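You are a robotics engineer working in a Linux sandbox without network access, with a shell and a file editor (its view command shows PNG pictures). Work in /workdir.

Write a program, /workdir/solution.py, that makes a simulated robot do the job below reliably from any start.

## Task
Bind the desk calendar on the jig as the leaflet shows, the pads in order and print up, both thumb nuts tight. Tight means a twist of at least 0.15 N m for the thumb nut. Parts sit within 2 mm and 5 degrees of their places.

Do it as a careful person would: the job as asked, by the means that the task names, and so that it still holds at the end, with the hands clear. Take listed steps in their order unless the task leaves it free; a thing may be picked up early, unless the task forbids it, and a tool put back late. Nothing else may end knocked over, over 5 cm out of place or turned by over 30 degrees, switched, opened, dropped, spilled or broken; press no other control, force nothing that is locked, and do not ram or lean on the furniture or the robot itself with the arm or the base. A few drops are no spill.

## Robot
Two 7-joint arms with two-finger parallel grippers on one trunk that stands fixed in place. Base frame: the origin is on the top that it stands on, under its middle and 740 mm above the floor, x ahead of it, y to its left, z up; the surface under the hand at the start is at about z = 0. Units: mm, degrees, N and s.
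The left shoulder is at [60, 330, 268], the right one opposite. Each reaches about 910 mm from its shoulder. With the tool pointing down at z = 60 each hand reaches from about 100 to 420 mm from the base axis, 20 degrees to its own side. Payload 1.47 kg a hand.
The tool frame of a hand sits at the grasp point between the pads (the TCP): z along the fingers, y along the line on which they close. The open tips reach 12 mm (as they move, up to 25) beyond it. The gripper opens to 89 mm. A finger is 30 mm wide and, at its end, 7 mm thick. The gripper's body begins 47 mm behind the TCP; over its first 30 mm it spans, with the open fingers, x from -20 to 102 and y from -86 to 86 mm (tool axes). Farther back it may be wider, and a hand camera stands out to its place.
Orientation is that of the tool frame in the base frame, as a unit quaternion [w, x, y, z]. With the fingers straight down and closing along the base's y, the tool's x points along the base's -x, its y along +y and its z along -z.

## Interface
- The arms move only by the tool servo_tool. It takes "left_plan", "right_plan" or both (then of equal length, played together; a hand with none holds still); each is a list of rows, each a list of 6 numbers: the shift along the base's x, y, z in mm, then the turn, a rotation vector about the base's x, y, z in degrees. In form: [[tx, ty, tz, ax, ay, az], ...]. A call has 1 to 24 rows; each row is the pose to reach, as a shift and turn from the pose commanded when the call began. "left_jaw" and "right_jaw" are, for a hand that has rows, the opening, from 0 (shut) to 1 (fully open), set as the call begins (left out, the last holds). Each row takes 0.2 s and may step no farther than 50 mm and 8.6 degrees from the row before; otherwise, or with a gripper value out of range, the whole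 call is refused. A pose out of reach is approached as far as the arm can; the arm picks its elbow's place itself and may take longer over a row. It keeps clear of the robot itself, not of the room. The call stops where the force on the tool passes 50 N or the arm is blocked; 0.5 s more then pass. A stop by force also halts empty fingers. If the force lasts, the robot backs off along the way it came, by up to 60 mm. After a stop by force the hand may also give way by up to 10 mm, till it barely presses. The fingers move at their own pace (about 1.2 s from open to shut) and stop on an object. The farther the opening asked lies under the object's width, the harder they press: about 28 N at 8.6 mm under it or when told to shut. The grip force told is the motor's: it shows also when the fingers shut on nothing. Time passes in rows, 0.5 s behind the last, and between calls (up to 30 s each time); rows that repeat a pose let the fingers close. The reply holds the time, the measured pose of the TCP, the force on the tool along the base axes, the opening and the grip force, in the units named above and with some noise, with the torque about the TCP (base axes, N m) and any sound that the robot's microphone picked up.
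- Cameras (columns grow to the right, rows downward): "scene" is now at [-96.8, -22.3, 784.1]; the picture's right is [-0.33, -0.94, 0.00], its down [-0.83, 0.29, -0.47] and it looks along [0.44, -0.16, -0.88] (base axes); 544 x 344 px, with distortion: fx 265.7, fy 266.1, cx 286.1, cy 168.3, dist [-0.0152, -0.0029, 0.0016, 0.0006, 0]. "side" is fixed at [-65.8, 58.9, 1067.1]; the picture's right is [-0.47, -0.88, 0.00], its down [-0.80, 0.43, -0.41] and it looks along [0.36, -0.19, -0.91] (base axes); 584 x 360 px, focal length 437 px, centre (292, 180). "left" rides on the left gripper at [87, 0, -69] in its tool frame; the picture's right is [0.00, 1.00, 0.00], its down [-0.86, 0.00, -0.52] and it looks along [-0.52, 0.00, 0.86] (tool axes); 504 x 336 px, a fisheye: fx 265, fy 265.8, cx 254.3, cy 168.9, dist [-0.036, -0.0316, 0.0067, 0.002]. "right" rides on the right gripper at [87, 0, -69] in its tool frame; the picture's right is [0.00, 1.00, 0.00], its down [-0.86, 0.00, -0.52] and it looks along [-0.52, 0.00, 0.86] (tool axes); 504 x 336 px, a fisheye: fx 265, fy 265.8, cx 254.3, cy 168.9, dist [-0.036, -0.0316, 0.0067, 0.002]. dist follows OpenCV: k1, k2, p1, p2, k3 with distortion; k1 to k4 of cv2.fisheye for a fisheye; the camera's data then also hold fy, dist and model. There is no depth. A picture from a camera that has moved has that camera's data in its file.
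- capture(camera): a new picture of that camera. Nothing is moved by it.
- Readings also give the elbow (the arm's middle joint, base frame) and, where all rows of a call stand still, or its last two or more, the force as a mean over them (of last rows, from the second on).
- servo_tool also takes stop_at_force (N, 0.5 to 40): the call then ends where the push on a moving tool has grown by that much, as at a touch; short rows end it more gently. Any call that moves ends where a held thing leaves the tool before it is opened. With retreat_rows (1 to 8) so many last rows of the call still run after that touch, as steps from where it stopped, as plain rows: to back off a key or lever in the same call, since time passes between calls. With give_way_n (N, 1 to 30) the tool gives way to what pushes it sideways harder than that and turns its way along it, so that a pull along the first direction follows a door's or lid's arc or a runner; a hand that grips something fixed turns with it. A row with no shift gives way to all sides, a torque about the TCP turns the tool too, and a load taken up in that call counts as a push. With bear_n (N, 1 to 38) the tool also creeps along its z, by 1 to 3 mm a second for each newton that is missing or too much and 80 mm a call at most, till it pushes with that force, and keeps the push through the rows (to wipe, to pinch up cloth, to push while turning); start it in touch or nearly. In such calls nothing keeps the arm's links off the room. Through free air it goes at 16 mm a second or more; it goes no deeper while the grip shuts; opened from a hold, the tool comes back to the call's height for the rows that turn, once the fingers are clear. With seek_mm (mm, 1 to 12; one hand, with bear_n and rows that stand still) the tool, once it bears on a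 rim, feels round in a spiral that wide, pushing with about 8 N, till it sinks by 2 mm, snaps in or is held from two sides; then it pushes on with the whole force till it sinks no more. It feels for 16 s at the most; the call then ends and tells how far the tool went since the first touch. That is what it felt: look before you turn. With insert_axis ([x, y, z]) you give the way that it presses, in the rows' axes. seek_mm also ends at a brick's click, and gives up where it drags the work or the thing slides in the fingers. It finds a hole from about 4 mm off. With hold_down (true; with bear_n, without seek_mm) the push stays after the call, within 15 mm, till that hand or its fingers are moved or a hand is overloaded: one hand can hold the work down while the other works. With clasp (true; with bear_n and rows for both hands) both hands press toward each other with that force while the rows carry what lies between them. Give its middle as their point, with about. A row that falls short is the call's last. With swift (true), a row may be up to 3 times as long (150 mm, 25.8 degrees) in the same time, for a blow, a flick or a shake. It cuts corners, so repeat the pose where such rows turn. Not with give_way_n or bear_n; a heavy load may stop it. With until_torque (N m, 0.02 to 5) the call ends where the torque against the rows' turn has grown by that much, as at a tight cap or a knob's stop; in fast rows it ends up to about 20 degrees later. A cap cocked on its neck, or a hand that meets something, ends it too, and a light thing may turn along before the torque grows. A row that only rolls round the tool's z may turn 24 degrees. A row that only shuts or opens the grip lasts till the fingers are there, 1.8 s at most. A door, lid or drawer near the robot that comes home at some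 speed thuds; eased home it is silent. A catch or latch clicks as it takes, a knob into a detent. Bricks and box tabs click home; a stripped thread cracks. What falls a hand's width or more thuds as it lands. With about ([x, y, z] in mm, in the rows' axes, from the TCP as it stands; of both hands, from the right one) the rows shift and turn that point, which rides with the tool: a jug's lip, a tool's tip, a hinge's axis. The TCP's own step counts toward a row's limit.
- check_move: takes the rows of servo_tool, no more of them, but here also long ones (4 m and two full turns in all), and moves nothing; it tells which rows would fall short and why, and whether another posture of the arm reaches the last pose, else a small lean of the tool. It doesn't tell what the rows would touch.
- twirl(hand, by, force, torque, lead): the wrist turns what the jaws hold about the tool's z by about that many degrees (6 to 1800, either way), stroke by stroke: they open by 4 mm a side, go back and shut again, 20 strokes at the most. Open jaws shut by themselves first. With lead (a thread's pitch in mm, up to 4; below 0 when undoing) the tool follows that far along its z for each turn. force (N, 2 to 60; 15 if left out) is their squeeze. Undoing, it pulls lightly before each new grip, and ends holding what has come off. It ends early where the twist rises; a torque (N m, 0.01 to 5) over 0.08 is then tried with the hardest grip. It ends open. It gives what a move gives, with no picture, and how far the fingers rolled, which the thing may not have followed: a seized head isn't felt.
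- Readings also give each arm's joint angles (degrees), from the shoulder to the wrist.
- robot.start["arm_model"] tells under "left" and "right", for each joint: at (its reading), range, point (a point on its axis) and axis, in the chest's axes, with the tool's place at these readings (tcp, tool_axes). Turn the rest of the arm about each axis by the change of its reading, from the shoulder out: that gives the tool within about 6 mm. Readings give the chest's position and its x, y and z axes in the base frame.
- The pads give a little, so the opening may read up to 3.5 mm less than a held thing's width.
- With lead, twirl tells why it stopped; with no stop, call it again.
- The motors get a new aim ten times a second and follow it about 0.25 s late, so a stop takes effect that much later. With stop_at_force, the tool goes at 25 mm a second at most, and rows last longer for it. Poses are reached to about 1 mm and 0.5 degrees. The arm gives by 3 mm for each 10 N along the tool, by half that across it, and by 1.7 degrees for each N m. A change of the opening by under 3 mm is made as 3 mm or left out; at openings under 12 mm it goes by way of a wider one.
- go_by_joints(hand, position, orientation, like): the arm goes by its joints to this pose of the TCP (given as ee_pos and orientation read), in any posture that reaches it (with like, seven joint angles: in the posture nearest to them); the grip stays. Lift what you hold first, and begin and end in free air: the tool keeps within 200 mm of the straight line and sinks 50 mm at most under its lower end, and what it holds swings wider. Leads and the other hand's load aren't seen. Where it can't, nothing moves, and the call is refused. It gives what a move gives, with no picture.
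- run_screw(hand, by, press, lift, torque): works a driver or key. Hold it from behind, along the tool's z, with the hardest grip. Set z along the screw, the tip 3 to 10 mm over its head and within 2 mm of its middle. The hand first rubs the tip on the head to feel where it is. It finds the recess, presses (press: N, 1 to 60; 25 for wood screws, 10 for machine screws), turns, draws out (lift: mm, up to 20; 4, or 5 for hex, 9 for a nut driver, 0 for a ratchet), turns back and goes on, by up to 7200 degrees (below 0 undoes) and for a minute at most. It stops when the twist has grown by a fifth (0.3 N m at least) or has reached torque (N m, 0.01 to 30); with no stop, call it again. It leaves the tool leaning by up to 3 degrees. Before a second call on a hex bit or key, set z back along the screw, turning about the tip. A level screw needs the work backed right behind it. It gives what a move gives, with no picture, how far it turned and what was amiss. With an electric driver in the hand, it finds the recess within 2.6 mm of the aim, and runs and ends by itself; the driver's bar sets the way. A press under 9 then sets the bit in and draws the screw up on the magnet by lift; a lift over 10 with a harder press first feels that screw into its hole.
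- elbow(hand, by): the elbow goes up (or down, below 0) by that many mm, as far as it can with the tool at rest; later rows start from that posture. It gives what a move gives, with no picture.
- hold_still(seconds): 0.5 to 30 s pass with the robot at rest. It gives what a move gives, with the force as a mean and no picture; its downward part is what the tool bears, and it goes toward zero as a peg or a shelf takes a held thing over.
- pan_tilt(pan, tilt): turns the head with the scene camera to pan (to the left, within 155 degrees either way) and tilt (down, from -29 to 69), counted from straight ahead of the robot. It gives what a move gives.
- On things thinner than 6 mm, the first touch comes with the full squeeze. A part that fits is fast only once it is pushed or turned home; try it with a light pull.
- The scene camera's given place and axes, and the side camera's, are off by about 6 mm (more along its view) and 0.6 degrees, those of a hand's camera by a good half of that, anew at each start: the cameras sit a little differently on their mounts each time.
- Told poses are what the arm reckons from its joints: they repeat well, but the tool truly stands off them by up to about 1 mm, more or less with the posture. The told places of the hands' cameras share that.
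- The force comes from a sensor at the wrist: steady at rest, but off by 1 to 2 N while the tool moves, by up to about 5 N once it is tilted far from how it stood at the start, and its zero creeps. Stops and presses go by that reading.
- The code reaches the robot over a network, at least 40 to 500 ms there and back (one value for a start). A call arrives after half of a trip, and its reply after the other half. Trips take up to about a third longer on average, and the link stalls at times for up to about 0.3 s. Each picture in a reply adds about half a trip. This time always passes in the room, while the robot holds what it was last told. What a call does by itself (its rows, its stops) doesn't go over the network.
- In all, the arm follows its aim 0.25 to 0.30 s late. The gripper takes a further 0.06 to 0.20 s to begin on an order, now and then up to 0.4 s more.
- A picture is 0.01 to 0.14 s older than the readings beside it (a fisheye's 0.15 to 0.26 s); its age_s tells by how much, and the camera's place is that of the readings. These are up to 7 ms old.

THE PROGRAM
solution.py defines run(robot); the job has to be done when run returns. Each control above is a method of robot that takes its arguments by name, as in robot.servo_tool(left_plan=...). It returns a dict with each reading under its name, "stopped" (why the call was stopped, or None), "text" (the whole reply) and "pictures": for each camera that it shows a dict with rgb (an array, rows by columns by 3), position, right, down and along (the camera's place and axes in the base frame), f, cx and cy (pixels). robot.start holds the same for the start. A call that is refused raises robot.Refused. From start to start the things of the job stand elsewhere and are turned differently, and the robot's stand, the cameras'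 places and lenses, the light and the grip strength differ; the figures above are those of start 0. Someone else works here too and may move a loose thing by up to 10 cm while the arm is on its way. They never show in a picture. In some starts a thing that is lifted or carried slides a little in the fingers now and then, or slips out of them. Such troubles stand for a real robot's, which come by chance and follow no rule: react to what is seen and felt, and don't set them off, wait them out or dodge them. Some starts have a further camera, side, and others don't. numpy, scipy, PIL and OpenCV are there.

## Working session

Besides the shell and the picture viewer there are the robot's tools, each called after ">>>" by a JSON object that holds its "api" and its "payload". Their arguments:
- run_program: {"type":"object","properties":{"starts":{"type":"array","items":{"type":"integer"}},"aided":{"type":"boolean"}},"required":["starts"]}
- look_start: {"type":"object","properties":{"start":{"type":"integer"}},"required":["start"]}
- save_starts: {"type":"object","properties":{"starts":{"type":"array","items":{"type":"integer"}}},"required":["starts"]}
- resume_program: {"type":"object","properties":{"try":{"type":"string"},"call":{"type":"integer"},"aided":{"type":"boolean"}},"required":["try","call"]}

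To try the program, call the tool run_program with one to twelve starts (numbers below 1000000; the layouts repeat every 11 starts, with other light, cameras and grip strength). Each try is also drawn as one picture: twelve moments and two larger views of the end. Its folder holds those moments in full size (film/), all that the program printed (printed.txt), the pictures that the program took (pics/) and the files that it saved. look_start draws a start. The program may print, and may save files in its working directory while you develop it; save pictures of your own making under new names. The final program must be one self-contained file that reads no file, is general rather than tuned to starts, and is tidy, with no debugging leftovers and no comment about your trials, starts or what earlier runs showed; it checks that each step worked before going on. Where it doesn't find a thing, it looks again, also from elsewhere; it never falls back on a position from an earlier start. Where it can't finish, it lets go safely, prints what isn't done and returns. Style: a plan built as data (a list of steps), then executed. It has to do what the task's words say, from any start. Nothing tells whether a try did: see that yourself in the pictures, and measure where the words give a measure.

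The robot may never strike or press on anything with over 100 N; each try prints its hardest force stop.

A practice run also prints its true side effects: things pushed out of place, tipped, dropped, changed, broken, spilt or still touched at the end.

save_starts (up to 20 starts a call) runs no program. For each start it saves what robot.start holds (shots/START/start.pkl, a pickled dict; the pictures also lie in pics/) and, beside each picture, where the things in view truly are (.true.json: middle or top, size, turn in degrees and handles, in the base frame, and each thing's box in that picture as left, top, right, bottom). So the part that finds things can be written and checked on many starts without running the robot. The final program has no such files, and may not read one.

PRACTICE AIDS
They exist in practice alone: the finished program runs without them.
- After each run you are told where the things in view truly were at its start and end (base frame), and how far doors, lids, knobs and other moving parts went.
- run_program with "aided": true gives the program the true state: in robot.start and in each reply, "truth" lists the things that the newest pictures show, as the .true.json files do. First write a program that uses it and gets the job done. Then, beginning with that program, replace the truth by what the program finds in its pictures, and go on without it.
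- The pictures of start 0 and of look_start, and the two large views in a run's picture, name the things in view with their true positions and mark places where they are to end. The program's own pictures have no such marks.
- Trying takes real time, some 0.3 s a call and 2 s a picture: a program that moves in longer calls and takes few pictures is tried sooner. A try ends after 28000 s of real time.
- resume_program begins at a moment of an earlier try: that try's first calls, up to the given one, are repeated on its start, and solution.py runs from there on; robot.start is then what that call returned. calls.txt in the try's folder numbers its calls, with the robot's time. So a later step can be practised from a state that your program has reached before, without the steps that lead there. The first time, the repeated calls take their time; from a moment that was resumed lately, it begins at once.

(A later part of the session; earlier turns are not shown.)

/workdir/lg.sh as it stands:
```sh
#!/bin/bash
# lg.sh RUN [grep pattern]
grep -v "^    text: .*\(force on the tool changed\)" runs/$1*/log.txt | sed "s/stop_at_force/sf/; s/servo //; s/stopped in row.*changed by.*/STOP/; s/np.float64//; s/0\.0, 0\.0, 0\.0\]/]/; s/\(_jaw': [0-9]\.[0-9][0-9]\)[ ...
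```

>>> {"api": "run_program", "payload": {"starts": [116,119,117,118,121,122,123,124,125,126,127,128]}}

```text
start 116: the program ran to its end; ended at 853 s after 344 calls; force stops 0; side effects: none; picture: runs/024_start116/film.png
truly, at the start (base frame, mm): back board middle [311.0, -436.0, 19.0], turned -88.0 degrees; orange pad middle [196.0, 239.0, 20.0], turned -80.0 degrees; yellow pad middle [404.0, -433.0, 20.0], turned -88.0 degrees; pink pad middle [379.0, 270.0, 20.0], turned -80.0 degrees; blue pad middle [218.0, -438.0, 20.0], turned -88.0 degrees; green cover middle [287.0, 255.0, 19.0], turned -80.0 degrees; walnut header bar middle [435.0, -178.0, 5.0], turned 111.0 degrees; binding post middle [229.0, -295.0, 25.0], turned -163.0 degrees; binding post middle [189.0, -110.0, 25.0], turned -138.0 degrees; thumb nut middle [348.0, 22.0, 7.0], turned -12.0 degrees; thumb nut middle [562.0, -446.0, 7.0], turned -111.0 degrees; leaflet middle [632.0, -73.0, 133.0], turned -86.0 degrees; pad board middle [311.0, -436.0, 9.0], turned -88.0 degrees; pad board middle [287.0, 255.0, 9.0], turned -80.0 degrees
truly, at the end (base frame, mm): back board middle [332.0, -175.0, 31.0], turned -90.0 degrees; orange pad middle [332.0, -175.0, 36.0], turned -90.0 degrees; yellow pad middle [332.0, -176.0, 42.0], turned -90.0 degrees; pink pad middle [332.0, -176.0, 48.0], turned -90.0 degrees; blue pad middle [332.0, -176.0, 54.0], turned -90.0 degrees; green cover middle [332.0, -176.0, 58.0], turned -90.0 degrees; walnut header bar middle [349.0, -175.0, 64.0], turned 90.0 degrees; binding post middle [350.0, -220.0, 51.0], turned 177.0 degrees; binding post middle [350.0, -130.0, 51.0], turned 176.0 degrees; thumb nut middle [350.0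, -130.0, 75.0], turned 75.0 degrees; thumb nut middle [350.0, -220.0, 75.0], turned -147.0 degrees; pad board middle [311.0, -436.0, 9.0], turned -88.0 degrees; pad board middle [287.0, 255.0, 9.0], turned -80.0 degrees; twine ball middle [677.0, 390.0, 37.0], turned -86.0 degrees; pocket notebook middle [647.0, -580.0, 6.0], turned -86.0 degrees; leaflet middle [632.0, -73.0, 133.0], turned -86.0 degrees
Setback: the binding post does not lie as it was last seen.
The calendar is bound.
calls 344 views 77 time 852.8 cpu 100

start 119: the program ran to its end; ended at 1002 s after 447 calls; force stops 0; side effects: none; picture: runs/024_start119/film.png
truly, at the start (base frame, mm): back board middle [350.0, -415.0, 19.0], turned -75.0 degrees; orange pad middle [274.0, 256.0, 20.0], turned -97.0 degrees; yellow pad middle [440.0, -392.0, 20.0], turned -75.0 degrees; pink pad middle [459.0, 234.0, 20.0], turned -97.0 degrees; blue pad middle [260.0, -439.0, 20.0], turned -75.0 degrees; green cover middle [366.0, 245.0, 19.0], turned -97.0 degrees; walnut header bar middle [429.0, 41.0, 5.0], turned -108.0 degrees; binding post middle [390.0, -116.0, 25.0], turned -26.0 degrees; binding post middle [215.0, -156.0, 25.0], turned 14.0 degrees; thumb nut middle [211.0, -8.0, 7.0], turned 167.0 degrees; thumb nut middle [542.0, -307.0, 7.0], turned 145.0 degrees; pad board middle [350.0, -415.0, 9.0], turned -75.0 degrees; leaflet middle [630.0, -18.0, 133.0], turned -89.0 degrees; pocket notebook middle [647.0, -580.0, 6.0], turned -86.0 degrees; pad board middle [366.0, 245.0, 9.0], turned -97.0 degrees
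truly, at the end (base frame, mm): back board middle [332.0, -175.0, 31.0], turned -89.0 degrees; orange pad middle [332.0, -175.0, 36.0], turned -90.0 degrees; yellow pad middle [332.0, -175.0, 42.0], turned -90.0 degrees; pink pad middle [332.0, -175.0, 48.0], turned -90.0 degrees; blue pad middle [332.0, -174.0, 54.0], turned -90.0 degrees; green cover middle [332.0, -174.0, 58.0], turned -90.0 degrees; walnut header bar middle [350.0, -174.0, 64.0], turned -90.0 degrees; binding post middle [350.0, -130.0, 51.0], turned -94.0 degrees; binding post middle [350.0, -220.0, 51.0], turned -3.0 degrees; thumb nut middle [350.0, -130.0, 75.0], turned 56.0 degrees; thumb nut middle [350.0, -220.0, 75.0], turned 71.0 degrees; pad board middle [366.0, 245.0, 9.0], turned -97.0 degrees; pad board middle [350.0, -415.0, 9.0], turned -75.0 degrees; twine ball middle [677.0, 390.0, 37.0], turned -86.0 degrees; leaflet middle [630.0, -18.0, 133.0], turned -89.0 degrees; pocket notebook middle [647.0, -580.0, 6.0], turned -86.0 degrees
Setback: the green cover does not go down the posts.
The calendar is bound.
calls 447 views 77 time 1002.1 cpu 114

start 117: the program ran to its end; ended at 980 s after 382 calls; force stops 0; side effects: none; picture: runs/024_start117/film.png
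truly, at the start (base frame, mm): back board middle [366.0, -445.0, 19.0], turned -100.0 degrees; orange pad middle [195.0, 167.0, 20.0], turned -72.0 degrees; yellow pad middle [457.0, -461.0, 20.0], turned -100.0 degrees; pink pad middle [371.0, 226.0, 20.0], turned -72.0 degrees; blue pad middle [274.0, -429.0, 20.0], turned -100.0 degrees; green cover middle [283.0, 197.0, 19.0], turned -72.0 degrees; walnut header bar middle [449.0, -124.0, 5.0], turned 167.0 degrees; binding post middle [402.0, -46.0, 25.0], turned -165.0 degrees; binding post middle [494.0, 27.0, 25.0], turned 47.0 degrees; thumb nut middle [198.0, -220.0, 7.0], turned 13.0 degrees; thumb nut middle [451.0, -210.0, 7.0], turned -12.0 degrees; leaflet middle [641.0, -110.0, 133.0], turned -90.0 degrees; pad board middle [366.0, -445.0, 9.0], turned -100.0 degrees; pad board middle [283.0, 197.0, 9.0], turned -72.0 degrees
truly, at the end (base frame, mm): back board middle [332.0, -176.0, 31.0], turned -89.0 degrees; orange pad middle [332.0, -175.0, 36.0], turned -90.0 degrees; yellow pad middle [332.0, -175.0, 42.0], turned -90.0 degrees; pink pad middle [332.0, -175.0, 48.0], turned -90.0 degrees; blue pad middle [332.0, -175.0, 54.0], turned -90.0 degrees; green cover middle [332.0, -176.0, 58.0], turned -90.0 degrees; walnut header bar middle [350.0, -175.0, 64.0], turned 90.0 degrees; binding post middle [350.0, -130.0, 51.0], turned -93.0 degrees; binding post middle [350.0, -220.0, 51.0], turned 89.0 degrees; thumb nut middle [350.0, -220.0, 75.0], turned -79.0 degrees; thumb nut middle [350.0, -130.0, 75.0], turned -129.0 degrees; pad board middle [283.0, 197.0, 9.0], turned -72.0 degrees; pad board middle [366.0, -445.0, 9.0], turned -100.0 degrees; twine ball middle [677.0, 390.0,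 37.0], turned -86.0 degrees; pocket notebook middle [647.0, -580.0, 6.0], turned -86.0 degrees
The calendar is bound.
calls 382 views 79 time 980.4 cpu 147

start 118: the program ran to its end; ended at 1156 s after 392 calls; force stops 0; side effects: none; picture: runs/024_start118/film.png
truly, at the start (base frame, mm): back board middle [315.0, -391.0, 19.0], turned -92.0 degrees; orange pad middle [334.0, 231.0, 20.0], turned -84.0 degrees; yellow pad middle [408.0, -394.0, 20.0], turned -92.0 degrees; pink pad middle [519.0, 252.0, 20.0], turned -84.0 degrees; blue pad middle [222.0, -388.0, 20.0], turned -92.0 degrees; green cover middle [427.0, 242.0, 19.0], turned -84.0 degrees; walnut header bar middle [493.0, -171.0, 5.0], turned -110.0 degrees; binding post middle [160.0, -8.0, 25.0], turned -121.0 degrees; binding post middle [476.0, 27.0, 25.0], turned 29.0 degrees; thumb nut middle [398.0, -236.0, 7.0], turned -135.0 degrees; thumb nut middle [248.0, -234.0, 7.0], turned -11.0 degrees; pad board middle [315.0, -391.0, 9.0], turned -92.0 degrees; leaflet middle [644.0, -90.0, 133.0], turned -90.0 degrees; pocket notebook middle [647.0, -580.0, 6.0], turned -86.0 degrees; pad board middle [427.0, 242.0, 9.0], turned -84.0 degrees
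truly, at the end (base frame, mm): back board middle [332.0, -175.0, 31.0], turned -90.0 degrees; orange pad middle [332.0, -175.0, 36.0], turned -90.0 degrees; yellow pad middle [332.0, -175.0, 42.0], turned -90.0 degrees; pink pad middle [332.0, -175.0, 48.0], turned -90.0 degrees; blue pad middle [332.0, -175.0, 54.0], turned -90.0 degrees; green cover middle [332.0, -175.0, 58.0], turned -90.0 degrees; walnut header bar middle [350.0, -175.0, 64.0], turned -90.0 degrees; binding post middle [350.0, -220.0, 51.0], turned 176.0 degrees; binding post middle [350.0, -130.0, 51.0], turned -4.0 degrees; thumb nut middle [350.0, -130.0, 75.0], turned -35.0 degrees; thumb nut middle [350.0, -220.0, 75.0], turned 117.0 degrees; pad board middle [427.0, 242.0, 9.0], turned -84.0 degrees; pad board middle [315.0, -391.0, 9.0], turned -92.0 degrees; twine ball middle [677.0, 390.0, 37.0], turned -86.0 degrees; pocket notebook middle [647.0, -580.0, 6.0], turned -86.0 degrees
The calendar is bound.
calls 392 views 78 time 1155.6 cpu 122

start 121: the program ran to its end; ended at 990 s after 364 calls; force stops 0; side effects: none; picture: runs/024_start121/film.png
truly, at the start (base frame, mm): back board middle [345.0, -456.0, 19.0], turned -83.0 degrees; orange pad middle [241.0, 215.0, 20.0], turned -91.0 degrees; yellow pad middle [437.0, -444.0, 20.0], turned -83.0 degrees; pink pad middle [427.0, 212.0, 20.0], turned -91.0 degrees; blue pad middle [252.0, -467.0, 20.0], turned -83.0 degrees; green cover middle [334.0, 214.0, 19.0], turned -91.0 degrees; walnut header bar middle [205.0, -90.0, 5.0], turned -87.0 degrees; binding post middle [384.0, -262.0, 25.0], turned -76.0 degrees; binding post middle [393.0, -104.0, 25.0], turned 145.0 degrees; thumb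 nut middle [114.0, -30.0, 7.0], turned 180.0 degrees; thumb nut middle [275.0, 21.0, 7.0], turned -56.0 degrees; leaflet middle [591.0, -110.0, 133.0], turned -90.0 degrees; pad board middle [345.0, -456.0, 9.0], turned -83.0 degrees; pad board middle [334.0, 214.0, 9.0], turned -91.0 degrees; scented candle middle [608.0, 52.0, 600.0], turned -99.0 degrees; pocket notebook middle [597.0, -580.0, 6.0], turned -86.0 degrees
truly, at the end (base frame, mm): back board middle [282.0, -174.0, 31.0], turned -90.0 degrees; orange pad middle [282.0, -175.0, 36.0], turned -90.0 degrees; yellow pad middle [282.0, -175.0, 42.0], turned -90.0 degrees; pink pad middle [282.0, -175.0, 48.0], turned -90.0 degrees; blue pad middle [282.0, -175.0, 54.0], turned -90.0 degrees; green cover middle [282.0, -175.0, 58.0], turned -90.0 degrees; walnut header bar middle [300.0, -174.0, 64.0], turned -90.0 degrees; binding post middle [300.0, -220.0, 51.0], turned -93.0 degrees; binding post middle [300.0, -130.0, 51.0], turned 87.0 degrees; thumb nut middle [300.0, -220.0, 75.0], turned -64.0 degrees; thumb nut middle [300.0, -130.0, 75.0], turned -116.0 degrees; pad board middle [334.0, 214.0, 9.0], turned -91.0 degrees; pad board middle [345.0, -456.0, 9.0], turned -83.0 degrees; twine ball middle [627.0, 390.0, 37.0], turned -86.0 degrees; pocket notebook middle [597.0, -580.0, 6.0], turned -86.0 degrees
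Setback: the thumb nut slipped out of the fingers.
Not done: tighten a thumb nut.
calls 364 views 77 time 989.3 cpu 123

start 122: the program ran to its end; ended at 1251 s after 442 calls; force stops 0; side effects: none; picture: runs/024_start122/film.png
truly, at the start (base frame, mm): back board middle [329.0, -464.0, 19.0], turned -104.0 degrees; orange pad middle [241.0, 255.0, 20.0], turned -99.0 degrees; yellow pad middle [419.0, -486.0, 20.0], turned -104.0 degrees; pink pad middle [425.0, 225.0, 20.0], turned -99.0 degrees; blue pad middle [238.0, -442.0, 20.0], turned -104.0 degrees; green cover middle [333.0, 240.0, 19.0], turned -99.0 degrees; walnut header bar middle [354.0, -1.0, 5.0], turned -113.0 degrees; binding post middle [346.0, -188.0, 25.0], turned 123.0 degrees; binding post middle [199.0, -21.0, 25.0], turned 57.0 degrees; thumb nut middle [149.0, -281.0, 7.0], turned 55.0 degrees; thumb nut middle [401.0, -283.0, 7.0], turned -42.0 degrees; leaflet middle [573.0, -106.0, 133.0], turned -88.0 degrees; pad board middle [329.0, -464.0, 9.0], turned -104.0 degrees; pocket notebook middle [597.0, -580.0, 6.0], turned -86.0 degrees; pad board middle [333.0, 240.0, 9.0], turned -99.0 degrees
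truly, at the end (base frame, mm): back board middle [227.0, -184.0, 2.0], turned -87.0 degrees; orange pad middle [281.0, -175.0, 33.0], turned -90.0 degrees; yellow pad middle [282.0, -175.0, 39.0], turned -90.0 degrees; pink pad middle [282.0, -175.0, 45.0], turned -90.0 degrees; blue pad middle [282.0, -176.0, 51.0], turned -90.0 degrees; green cover middle [282.0, -176.0, 55.0], turned -90.0 degrees; walnut header bar middle [300.0, -176.0, 61.0], turned -90.0 degrees; binding post middle [300.0, -130.0, 51.0], turned 87.0 degrees; binding post middle [300.0, -220.0, 51.0], turned -3.0 degrees; thumb nut middle [300.0, -220.0, 72.0], turned -136.0 degrees; thumb nut middle [300.0, -130.0, 72.0], turned -93.0 degrees; pad board middle [333.0, 240.0, 9.0], turned -99.0 degrees; pad board middle [329.0, -464.0, 9.0], turned -104.0 degrees; twine ball middle [627.0, 390.0, 37.0], turned -86.0 degrees; pocket notebook middle [597.0, -580.0, 6.0], turned -86.0 degrees; leaflet middle [573.0, -106.0, 133.0], turned -88.0 degrees
Setback: the back board is no longer where it was.
Setback: the back board slipped out of the fingers.
Setback: no hand can take the back board.
Setback: the orange pad is not seen in its place.
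Setback: the blue pad slipped out of the fingers.
Setback: the green cover is not seen in its place.
The calendar is bound.
calls 442 views 92 time 1250.6 cpu 186

start 123: the program ran to its end; ended at 1077 s after 417 calls; force stops 0; side effects: none; picture: runs/024_start123/film.png
truly, at the start (base frame, mm): back board middle [334.0, -465.0, 19.0], turned -92.0 degrees; orange pad middle [283.0, 225.0, 20.0], turned -86.0 degrees; yellow pad middle [427.0, -468.0, 20.0], turned -92.0 degrees; pink pad middle [469.0, 238.0, 20.0], turned -86.0 degrees; blue pad middle [241.0, -461.0, 20.0], turned -92.0 degrees; green cover middle [376.0, 231.0, 19.0], turned -86.0 degrees; walnut header bar middle [359.0, -304.0, 5.0], turned -166.0 degrees; binding post middle [323.0, -157.0, 25.0], turned -25.0 degrees; binding post middle [315.0, -49.0, 25.0], turned -147.0 degrees; thumb nut middle [406.0, 25.0, 7.0], turned -109.0 degrees; thumb nut middle [209.0, -195.0, 7.0], turned 102.0 degrees; leaflet middle [589.0, -154.0, 133.0], turned -90.0 degrees; pad board middle [334.0, -465.0, 9.0], turned -92.0 degrees; pocket notebook middle [597.0, -580.0, 6.0], turned -86.0 degrees; scented candle middle [608.0, 52.0, 600.0], turned -99.0 degrees; scented candle middle [607.0, -60.0, 600.0], turned -81.0 degrees
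truly, at the end (base frame, mm): back board middle [282.0, -175.0, 31.0], turned -90.0 degrees; orange pad middle [282.0, -175.0, 36.0], turned -89.0 degrees; yellow pad middle [282.0, -175.0, 42.0], turned -90.0 degrees; pink pad middle [282.0, -174.0, 48.0], turned -90.0 degrees; blue pad middle [282.0, -174.0, 54.0], turned -90.0 degrees; green cover middle [282.0, -174.0, 58.0], turned -90.0 degrees; walnut header bar middle [300.0, -174.0, 64.0], turned -90.0 degrees; thumb nut middle [300.0, -220.0, 75.0], turned 127.0 degrees; thumb nut middle [300.0, -130.0, 75.0], turned 11.0 degrees; pad board middle [376.0, 231.0, 9.0], turned -86.0 degrees; pad board middle [334.0, -465.0, 9.0], turned -92.0 degrees; twine ball middle [627.0, 390.0, 37.0], turned -86.0 degrees; pocket notebook middle [597.0, -580.0, 6.0], turned -86.0 degrees; scented candle middle [610.0, 267.0, 600.0], turned -80.0 degrees; scented candle middle [603.0, 160.0, 600.0], turned -93.0 degrees
The calendar is bound.
calls 417 views 77 time 1076.6 cpu 130

start 124: the program ran to its end; ended at 951 s after 360 calls; force stops 0; side effects: none; picture: runs/024_start124/film.png
truly, at the start (base frame, mm): back board middle [274.0, -367.0, 19.0], turned -96.0 degrees; orange pad middle [214.0, 265.0, 20.0], turned -71.0 degrees; yellow pad middle [366.0, -377.0, 20.0], turned -96.0 degrees; pink pad middle [390.0, 326.0, 20.0], turned -71.0 degrees; blue pad middle [181.0, -356.0, 20.0], turned -96.0 degrees; green cover middle [302.0, 296.0, 19.0], turned -71.0 degrees; walnut header bar middle [310.0, 41.0, 5.0], turned 17.0 degrees; binding post middle [314.0, -203.0, 25.0], turned -112.0 degrees; binding post middle [351.0, -219.0, 25.0], turned 144.0 degrees; thumb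 nut middle [167.0, -57.0, 7.0], turned 129.0 degrees; thumb nut middle [295.0, -121.0, 7.0], turned 90.0 degrees; leaflet middle [541.0, -60.0, 133.0], turned -90.0 degrees; pad board middle [274.0, -367.0, 9.0], turned -96.0 degrees; pocket notebook middle [547.0, -530.0, 6.0], turned -86.0 degrees; pad board middle [302.0, 296.0, 9.0], turned -71.0 degrees
truly, at the end (base frame, mm): back board middle [232.0, -125.0, 31.0], turned -90.0 degrees; orange pad middle [232.0, -125.0, 36.0], turned -90.0 degrees; yellow pad middle [232.0, -125.0, 42.0], turned -90.0 degrees; pink pad middle [232.0, -124.0, 48.0], turned -90.0 degrees; blue pad middle [232.0, -125.0, 54.0], turned -90.0 degrees; green cover middle [232.0, -124.0, 58.0], turned -90.0 degrees; walnut header bar middle [250.0, -124.0, 64.0], turned 90.0 degrees; binding post middle [250.0, -80.0, 51.0], turned 176.0 degrees; binding post middle [250.0, -170.0, 51.0], turned 86.0 degrees; thumb nut middle [250.0, -170.0, 75.0], turned 8.0 degrees; thumb nut middle [250.0, -80.0, 75.0], turned -176.0 degrees; pad board middle [302.0, 296.0, 9.0], turned -71.0 degrees; pad board middle [274.0, -367.0, 9.0], turned -96.0 degrees; twine ball middle [577.0, 440.0, 37.0], turned -86.0 degrees; pocket notebook middle [547.0, -530.0, 6.0], turned -86.0 degrees
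The calendar is bound.
calls 360 views 78 time 950.4 cpu 209

start 125: the program ran to its end; ended at 975 s after 418 calls; force stops 0; side effects: none; picture: runs/024_start125/film.png
truly, at the start (base frame, mm): back board middle [298.0, -391.0, 19.0], turned -94.0 degrees; orange pad middle [347.0, 245.0, 20.0], turned -91.0 degrees; yellow pad middle [391.0, -397.0, 20.0], turned -94.0 degrees; pink pad middle [533.0, 240.0, 20.0], turned -91.0 degrees; blue pad middle [205.0, -385.0, 20.0], turned -94.0 degrees; green cover middle [440.0, 243.0, 19.0], turned -91.0 degrees; walnut header bar middle [181.0, -8.0, 5.0], turned 124.0 degrees; binding post middle [543.0, -396.0, 25.0], turned -10.0 degrees; binding post middle [175.0, -166.0, 25.0], turned 111.0 degrees; thumb nut middle [361.0, -1.0, 7.0], turned -62.0 degrees; thumb nut middle [240.0, -261.0, 7.0], turned -103.0 degrees; leaflet middle [595.0, -114.0, 133.0], turned -91.0 degrees; pad board middle [440.0, 243.0, 9.0], turned -91.0 degrees; pad board middle [298.0, -391.0, 9.0], turned -94.0 degrees; pocket notebook middle [597.0, -580.0, 6.0], turned -86.0 degrees
truly, at the end (base frame, mm): back board middle [282.0, -175.0, 31.0], turned -89.0 degrees; orange pad middle [282.0, -175.0, 36.0], turned -90.0 degrees; yellow pad middle [282.0, -176.0, 42.0], turned -90.0 degrees; pink pad middle [282.0, -175.0, 48.0], turned -90.0 degrees; blue pad middle [282.0, -175.0, 54.0], turned -90.0 degrees; green cover middle [282.0, -175.0, 58.0], turned -90.0 degrees; walnut header bar middle [300.0, -175.0, 64.0], turned 90.0 degrees; binding post middle [300.0, -220.0, 51.0], turned 87.0 degrees; binding post middle [300.0, -130.0, 51.0], turned 88.0 degrees; thumb nut middle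 [300.0, -130.0, 75.0], turned -149.0 degrees; thumb nut middle [300.0, -220.0, 75.0], turned 105.0 degrees; pad board middle [440.0, 243.0, 9.0], turned -91.0 degrees; pad board middle [298.0, -391.0, 9.0], turned -94.0 degrees; twine ball middle [627.0, 390.0, 37.0], turned -86.0 degrees; pocket notebook middle [597.0, -580.0, 6.0], turned -86.0 degrees
The calendar is bound.
calls 418 views 77 time 975.0 cpu 132

start 126: the program ran to its end; ended at 1044 s after 431 calls; force stops 0; side effects: none; picture: runs/024_start126/film.png
truly, at the start (base frame, mm): back board middle [354.0, -452.0, 19.0], turned -88.0 degrees; orange pad middle [177.0, 249.0, 20.0], turned -90.0 degrees; yellow pad middle [447.0, -449.0, 20.0], turned -88.0 degrees; pink pad middle [363.0, 248.0, 20.0], turned -90.0 degrees; blue pad middle [261.0, -455.0, 20.0], turned -88.0 degrees; green cover middle [270.0, 248.0, 19.0], turned -90.0 degrees; walnut header bar middle [194.0, -22.0, 5.0], turned 163.0 degrees; binding post middle [410.0, -180.0, 25.0], turned -81.0 degrees; binding post middle [244.0, 102.0, 25.0], turned -127.0 degrees; thumb nut middle [195.0, -193.0, 7.0], turned 7.0 degrees; thumb nut middle [329.0, -141.0, 7.0], turned -128.0 degrees; leaflet middle [583.0, -125.0, 133.0], turned -88.0 degrees; pad board middle [354.0, -452.0, 9.0], turned -88.0 degrees; scented candle middle [608.0, 52.0, 600.0], turned -99.0 degrees; pocket notebook middle [597.0, -580.0, 6.0], turned -86.0 degrees; scented candle middle [603.0, 160.0, 600.0], turned -93.0 degrees
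truly, at the end (base frame, mm): back board middle [282.0, -175.0, 31.0], turned -90.0 degrees; orange pad middle [282.0, -176.0, 36.0], turned -90.0 degrees; yellow pad middle [282.0, -176.0, 42.0], turned -90.0 degrees; pink pad middle [282.0, -176.0, 48.0], turned -90.0 degrees; blue pad middle [282.0, -176.0, 54.0], turned -90.0 degrees; green cover middle [282.0, -176.0, 58.0], turned -90.0 degrees; walnut header bar middle [300.0, -175.0, 64.0], turned -89.0 degrees; binding post middle [300.0, -130.0, 51.0], turned -94.0 degrees; binding post middle [300.0, -220.0, 51.0], turned 176.0 degrees; thumb nut middle [300.0, -130.0, 75.0], turned 17.0 degrees; thumb nut middle [300.0, -220.0, 75.0], turned -169.0 degrees; pad board middle [270.0, 248.0, 9.0], turned -90.0 degrees; pad board middle [354.0, -452.0, 9.0], turned -88.0 degrees; twine ball middle [627.0, 390.0, 37.0], turned -86.0 degrees; pocket notebook middle [597.0, -580.0, 6.0], turned -86.0 degrees; scented candle middle [610.0, 267.0, 600.0], turned -80.0 degrees
Setback: the pink pad slipped out of the fingers.
The calendar is bound.
calls 431 views 86 time 1044.2 cpu 177

start 127: the program ran to its end; ended at 903 s after 372 calls; force stops 0; side effects: none; picture: runs/024_start127/film.png
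truly, at the start (base frame, mm): back board middle [311.0, -436.0, 19.0], turned -88.0 degrees; orange pad middle [196.0, 239.0, 20.0], turned -80.0 degrees; yellow pad middle [404.0, -433.0, 20.0], turned -88.0 degrees; pink pad middle [379.0, 270.0, 20.0], turned -80.0 degrees; blue pad middle [218.0, -438.0, 20.0], turned -88.0 degrees; green cover middle [287.0, 255.0, 19.0], turned -80.0 degrees; walnut header bar middle [435.0, -178.0, 5.0], turned 111.0 degrees; binding post middle [229.0, -295.0, 25.0], turned -163.0 degrees; binding post middle [189.0, -110.0, 25.0], turned -138.0 degrees; thumb nut middle [348.0, 22.0, 7.0], turned -12.0 degrees; thumb nut middle [562.0, -446.0, 7.0], turned -111.0 degrees; leaflet middle [632.0, -73.0, 133.0], turned -86.0 degrees; pad board middle [311.0, -436.0, 9.0], turned -88.0 degrees; scented candle middle [658.0, 52.0, 600.0], turned -99.0 degrees; pad board middle [287.0, 255.0, 9.0], turned -80.0 degrees; pocket notebook middle [647.0, -580.0, 6.0], turned -86.0 degrees
truly, at the end (base frame, mm): back board middle [332.0, -175.0, 31.0], turned -90.0 degrees; orange pad middle [332.0, -175.0, 36.0], turned -90.0 degrees; yellow pad middle [332.0, -175.0, 42.0], turned -90.0 degrees; pink pad middle [332.0, -175.0, 48.0], turned -90.0 degrees; blue pad middle [332.0, -175.0, 54.0], turned -90.0 degrees; green cover middle [332.0, -175.0, 58.0], turned -90.0 degrees; walnut header bar middle [350.0, -175.0, 64.0], turned 91.0 degrees; binding post middle [350.0, -220.0, 51.0], turned 176.0 degrees; binding post middle [350.0, -130.0, 51.0], turned 176.0 degrees; thumb nut middle [350.0, -130.0, 75.0], turned -107.0 degrees; thumb nut middle [350.0, -220.0, 75.0], turned -153.0 degrees; pad board middle [287.0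, 255.0, 9.0], turned -80.0 degrees; pad board middle [311.0, -436.0, 9.0], turned -88.0 degrees; twine ball middle [677.0, 390.0, 37.0], turned -86.0 degrees; pocket notebook middle [647.0, -580.0, 6.0], turned -86.0 degrees; leaflet middle [632.0, -73.0, 133.0], turned -86.0 degrees
The calendar is bound.
calls 372 views 76 time 903.4 cpu 106

start 128: the program ran to its end; ended at 983 s after 418 calls; force stops 0; side effects: none; picture: runs/024_start128/film.png
truly, at the start (base frame, mm): back board middle [366.0, -445.0, 19.0], turned -100.0 degrees; orange pad middle [195.0, 167.0, 20.0], turned -72.0 degrees; yellow pad middle [457.0, -461.0, 20.0], turned -100.0 degrees; pink pad middle [371.0, 226.0, 20.0], turned -72.0 degrees; blue pad middle [274.0, -429.0, 20.0], turned -100.0 degrees; green cover middle [283.0, 197.0, 19.0], turned -72.0 degrees; walnut header bar middle [449.0, -124.0, 5.0], turned 167.0 degrees; binding post middle [402.0, -46.0, 25.0], turned -165.0 degrees; binding post middle [494.0, 27.0, 25.0], turned 47.0 degrees; thumb nut middle [198.0, -220.0, 7.0], turned 13.0 degrees; thumb nut middle [451.0, -210.0, 7.0], turned -12.0 degrees; leaflet middle [641.0, -110.0, 133.0], turned -90.0 degrees; pad board middle [366.0, -445.0, 9.0], turned -100.0 degrees; pad board middle [283.0, 197.0, 9.0], turned -72.0 degrees; scented candle middle [657.0, -178.0, 600.0], turned -84.0 degrees
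truly, at the end (base frame, mm): back board middle [332.0, -174.0, 31.0], turned -90.0 degrees; orange pad middle [331.0, -175.0, 36.0], turned -90.0 degrees; yellow pad middle [331.0, -175.0, 42.0], turned -90.0 degrees; pink pad middle [332.0, -175.0, 48.0], turned -90.0 degrees; blue pad middle [332.0, -175.0, 54.0], turned -90.0 degrees; green cover middle [332.0, -175.0, 58.0], turned -90.0 degrees; walnut header bar middle [350.0, -174.0, 64.0], turned 90.0 degrees; binding post middle [350.0, -130.0, 51.0], turned -94.0 degrees; binding post middle [350.0, -220.0, 51.0], turned 87.0 degrees; thumb nut middle [350.0, -220.0, 75.0], turned -83.0 degrees; thumb nut middle [350.0, -130.0, 75.0], turned -99.0 degrees; pad board middle [283.0, 197.0, 9.0], turned -72.0 degrees; pad board middle [366.0, -445.0, 9.0], turned -100.0 degrees; twine ball middle [677.0, 390.0, 37.0], turned -86.0 degrees; pocket notebook middle [647.0, -580.0, 6.0], turned -86.0 degrees
The calendar is bound.
calls 418 views 79 time 983.3 cpu 149
```

```bash
cd /workdir; grep -h KEYS runs/024_*/log.txt | sort | uniq -c; ./lg.sh 024_start121 "" 260 | grep -B9 -A8 "TROUBLE" | cut -c1-260; for r in runs/024_*; do echo -n "${r:9} "; grep "text: fingers rolled" $r/log.txt | sed 's/.*rolled: \([0-9]*\).*strokes: \([0-9]*\)\( | stopped: \)\?/\1/; s/the twist at the wrist rose to the torque asked for/ T;/' | tr '\n' ' '; echo; done
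```

```text
324 638s l (8, [0, 0, 0, 0, 0, -64]) {'bear_n': 5} -> (300.9 -131.3 102.4 | -0.1 -1.0 115.8) F [-1.9, -0.9, 4.2] M [-0.09, 0.05, 0.04] o 22.8 
325 640s l (8, [0, 0, 0, 0, 0, -64]) {'bear_n': 5} -> (300.5 -130.8 102.2 | -0.1 -1.1 51.4) F [-2.8, 1.0, 4.7] M [0.1, 0.09, 0.03] o 22.8 
326 643s l (8, [0, 0, 0, 0, 0, -64]) {'bear_n': 5} -> (301.1 -131.2 102.0 | -0.2 -1.5 -12.4) F [-1.6, 0.4, 5.0] M [0.01, -0.01, 0.04] o 22.8 
327 693s twirl l  {'by': 720.0, 'force': 25, 'torque': 0.25, 'lead': 1.0} -> (300.6 -129.5 101.1 | -1.1 -1.5 -12.4) F [-0.2, 0.1, -0.3] M [-0.02, -0.04, 0.0] o 35.4 
    text: fingers rolled: 720.0 | strokes: 5
328 743s twirl l  {'by': 720.0, 'force': 25, 'torque': 0.25, 'lead': 1.0} -> (299.0 -128.5 101.6 | -1.4 -1.1 -12.8) F [-0.3, 0.1, -0.3] M [0.0, -0.06, 0.0] o 35.4 
    text: fingers rolled: 720.0 | strokes: 5
329 784s twirl l  {'by': 720.0, 'force': 25, 'torque': 0.25, 'lead': 1.0} -> (297.4 -129.9 106.3 | -0.6 1.8 106.3) F [-0.4, 0.7, 1.0] M [0.08, -0.1, -0.01] o 0.0 the grip shut on nothing
    text: fingers rolled: 420.0 | strokes: 3 | stopped: the grip shut on nothing
!!! TROUBLE the thumb nut slipped out of the fingers
330 787s l (6, [0.0, 0.0, 43.7, ])  -> (297.0 -130.6 150.5 | -0.6 1.9 106.3) F [-0.5, -0.1, -0.6] M [0.01, -0.11, 0.0] o 0.0 
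===== 20 ('bind', 'thumb nut', 0) call 330 cpu 115 wall 2035
331 789s go_by l   -> (286.5 -174.9 221.0 | -0.1 0.1 89.8) F [-0.4, 0.1, -0.4] M [-0.01, -0.08, 0.0] o 0.0 
332 hold_still {'seconds': 0.5} view 71
333 capture {'camera': 'left'} view 71
    fit in_seat thumb nut (300.2 -130.6 67.8 | -0.3 -0.2 0.1) d [-0.05 -0.87 -1.17 -0.27 -0.23  0.11] shown 1.00 sup 0.97 open 0.00 miss 0.34
===== 21 ('bind', 'thumb nut', 1) call 333 cpu 116 wall 2043
    choose thumb nut (114.7 -31.4 -0.1 | 0.0 0.0 9.3) ('left', (0.69), '(114.7 -31.4 28.5 | 0.0 -0.0 129.3)', [-45.0, -28.0, 0.0, 143.0, -0.0, 65.0, 0.0])
start116 720 720 424 T; 720 720 446 T; 
start117 720 720 447 T; 720 720 469 T; 
start118 720 720 720 720 720 665 T; 720 720 500it turns too hard, or the strokes slip, at about 0.23 N m 
start119 720 720 447 T; 720 720 443 T; 
start121 720 720 420the grip shut on nothing 720 720 442 T; 
start122 720 720 720 720 69 T; 720 720 720 720 67 T; 
start123 720 720 442 T; 720 720 441 T; 
start124 720 720 433 T; 720 720 475 T; 
start125 720 720 423 T; 720 720 427 T; 
start126 720 720 439 T; 720 720 425 T; 
start127 720 720 424 T; 720 720 454 T; 
start128 720 720 454 T; 720 720 452 T; 
```

```bash
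cd /workdir; ./lg.sh 024_start122 "" 200 | awk '/===== .*back board/{c++} c>=2' | awk '/orange pad/{exit} {print}' | grep -v "hold_still\|go_by" | cut -c1-175
```

```text
===== 5 ('bind', 'back board', None) call 118 cpu 66 wall 664
121 capture {'camera': 'left'} view 32
124 capture {'camera': 'left'} view 33
125 232s l (2, [0.0, 0.0, 9.8, ])  -> (424.7 -196.7 149.2 | -0.1 -0.1 -135.1) F [0.7, 0.2, -0.1] M [-0.05, 0.09, 0.0] o 20.7 
128 capture {'camera': 'left'} view 34
134 capture {'camera': 'right'} view 35
    seen back board (328.5 -463.6 17.1 | 0.0 0.0 -13.7) grain 1.06 sup 0.96
    choose back board (328.5 -463.6 17.1 | 0.0 0.0 -13.7) ('right', (0.98), '(328.5 -463.6 36.1 | 0.0 -0.0 76.3)', [-19.0, -31.0, 25.0, 142.0, 14.0, 66.0, -12.0])
137 capture {'camera': 'right'} view 36
    seen back board (328.5 -464.1 16.8 | 0.0 0.0 -13.7) grain 0.85 sup 0.98
138 258s r (5, [-0.2, -0.2, -78.6, 0.0, -0.0, 0.1]) {'right_jaw': 0.79} -> (328.1 -463.8 71.4 | 0.0 0.0 76.2) F [0.0, 0.2, 0.3] M [-0.02, 0.0, 0.01] o 70.9 
139 capture {'camera': 'right'} view 37
    seen back board (328.5 -463.4 16.8 | 0.0 0.0 -13.7) grain 0.59 sup 0.99
140 261s r (3, [0.4, 0.4, -10.5, 0.0, -0.0, 0.2])  -> (328.5 -462.8 60.7 | 0.0 0.0 76.8) F [0.0, 0.2, 0.1] M [-0.02, -0.01, 0.01] o 70.9 
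141 262s r (2, [-0.0, -0.6, 0.2, 0.0, -0.0, -0.4])  -> (328.2 -464.0 60.7 | 0.0 0.0 76.2) F [0.0, 0.0, 0.1] M [0.01, 0.0, 0.01] o 70.9 
142 264s r (2, [0.3, 0.6, 0.2, 0.0, -0.0, 0.2])  -> (329.6 -463.1 61.7 | 0.0 0.0 76.4) F [-0.1, 0.4, 0.2] M [-0.05, -0.02, 0.0] o 70.9 
143 266s r (8, [-1.1, -0.3, -25.8, 0.0, -0.0, -0.0]) {'sf': 6.0} -> (327.7 -463.8 35.2 | 0.0 0.0 76.4) F [0.1, 0.4, 0.1] M [-0.04, 0.0, 0.02] o 70.9 
144 268s r (5, [0.0, 0.0, 0.0, ]) {'right_jaw': 0.52} -> (327.8 -463.8 35.4 | 0.0 0.0 76.4) F [0.1, 0.2, 0.6] M [-0.1, -0.03, 0.02] o 56.0 
145 270s r (6, [0.0, 0.0, 25.0, ])  -> (327.6 -463.6 60.0 | 0.0 0.0 76.2) F [0.2, 0.4, -0.1] M [-0.04, 0.03, 0.01] o 56.0 
146 capture {'camera': 'right'} view 38
    fit inspect back board (327.7 -463.3 41.5 | -0.1 0.0 -13.7) d [-0.58 -0.11  0.08 -0.07  0.05  0.14] shown 0.81 sup 1.00 open 0.98 miss 0.22
147 272s r (2, [0.0, 0.0, -5.0, ])  -> (327.7 -463.5 55.2 | 0.0 0.0 76.2) F [0.1, 0.3, 0.0] M [-0.03, 0.01, 0.01] o 56.0 
148 275s r (15, [-46.1, 288.1, 54.8, 0.1, -0.0, 13.7])  -> (283.3 -178.7 110.1 | -0.2 0.2 89.8) F [-0.1, 0.2, 0.0] M [-0.02, -0.01, 0.02] o 44.8 stopped in row 14 (right hand)
    text: right joints allow a turn about the tool's z of: [100.0, -350.0] | stopped in row 14 (right hand): the held thing left the tool; the commanded pose is now the measur
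!!! TROUBLE the back board slipped out of the fingers
149 277s r (6, [0.0, 0.0, 39.9, ])  -> (283.3 -178.3 149.9 | -0.2 0.1 89.8) F [0.1, 0.4, 0.2] M [-0.05, 0.02, 0.01] o 48.1 
===== 6 ('bind', 'back board', None) call 149 cpu 80 wall 766
152 capture {'camera': 'right'} view 39
    fit in_seat back board (283.9 -174.1 27.9 | 1.1 -0.0 0.2) d [ 2.26  1.01 -2.11  1.08 -0.    0.13] shown 1.00 sup 0.49 open 0.42 miss 0.89
155 capture {'camera': 'right'} view 40
    fit in_seat back board (279.6 -176.7 32.0 | -0.4 -1.1 -0.4) d [-1.96 -1.58  2.04 -0.42 -1.11 -0.46] shown 0.94 sup 0.11 open 0.59 miss 1.26
156 287s r (2, [0.0, 0.0, 9.9, ])  -> (285.4 -175.4 150.1 | -0.0 -0.0 -134.9) F [0.0, 0.3, 0.0] M [-0.04, 0.0, 0.01] o 48.1 
159 capture {'camera': 'right'} view 41
    seen back board (226.3 -184.3 0.1 | 0.0 0.0 3.1) grain 1.14 sup 0.91
    choose back board (226.3 -184.3 0.1 | 0.0 0.0 3.1) None
    choose back board (226.3 -184.3 0.1 | 0.0 0.0 3.1) None
!!! TROUBLE no hand can take the back board
===== 7 ('bind', 'back board', None) call 159 cpu 83 wall 790
160 capture {'camera': 'right'} view 42
    fit in_seat back board (283.0 -175.0 29.5 | -0.4 1.3 -0.1) d [ 1.4   0.1  -0.51 -0.36  1.34 -0.13] shown 1.00 sup 0.70 open 0.46 miss 0.60
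```

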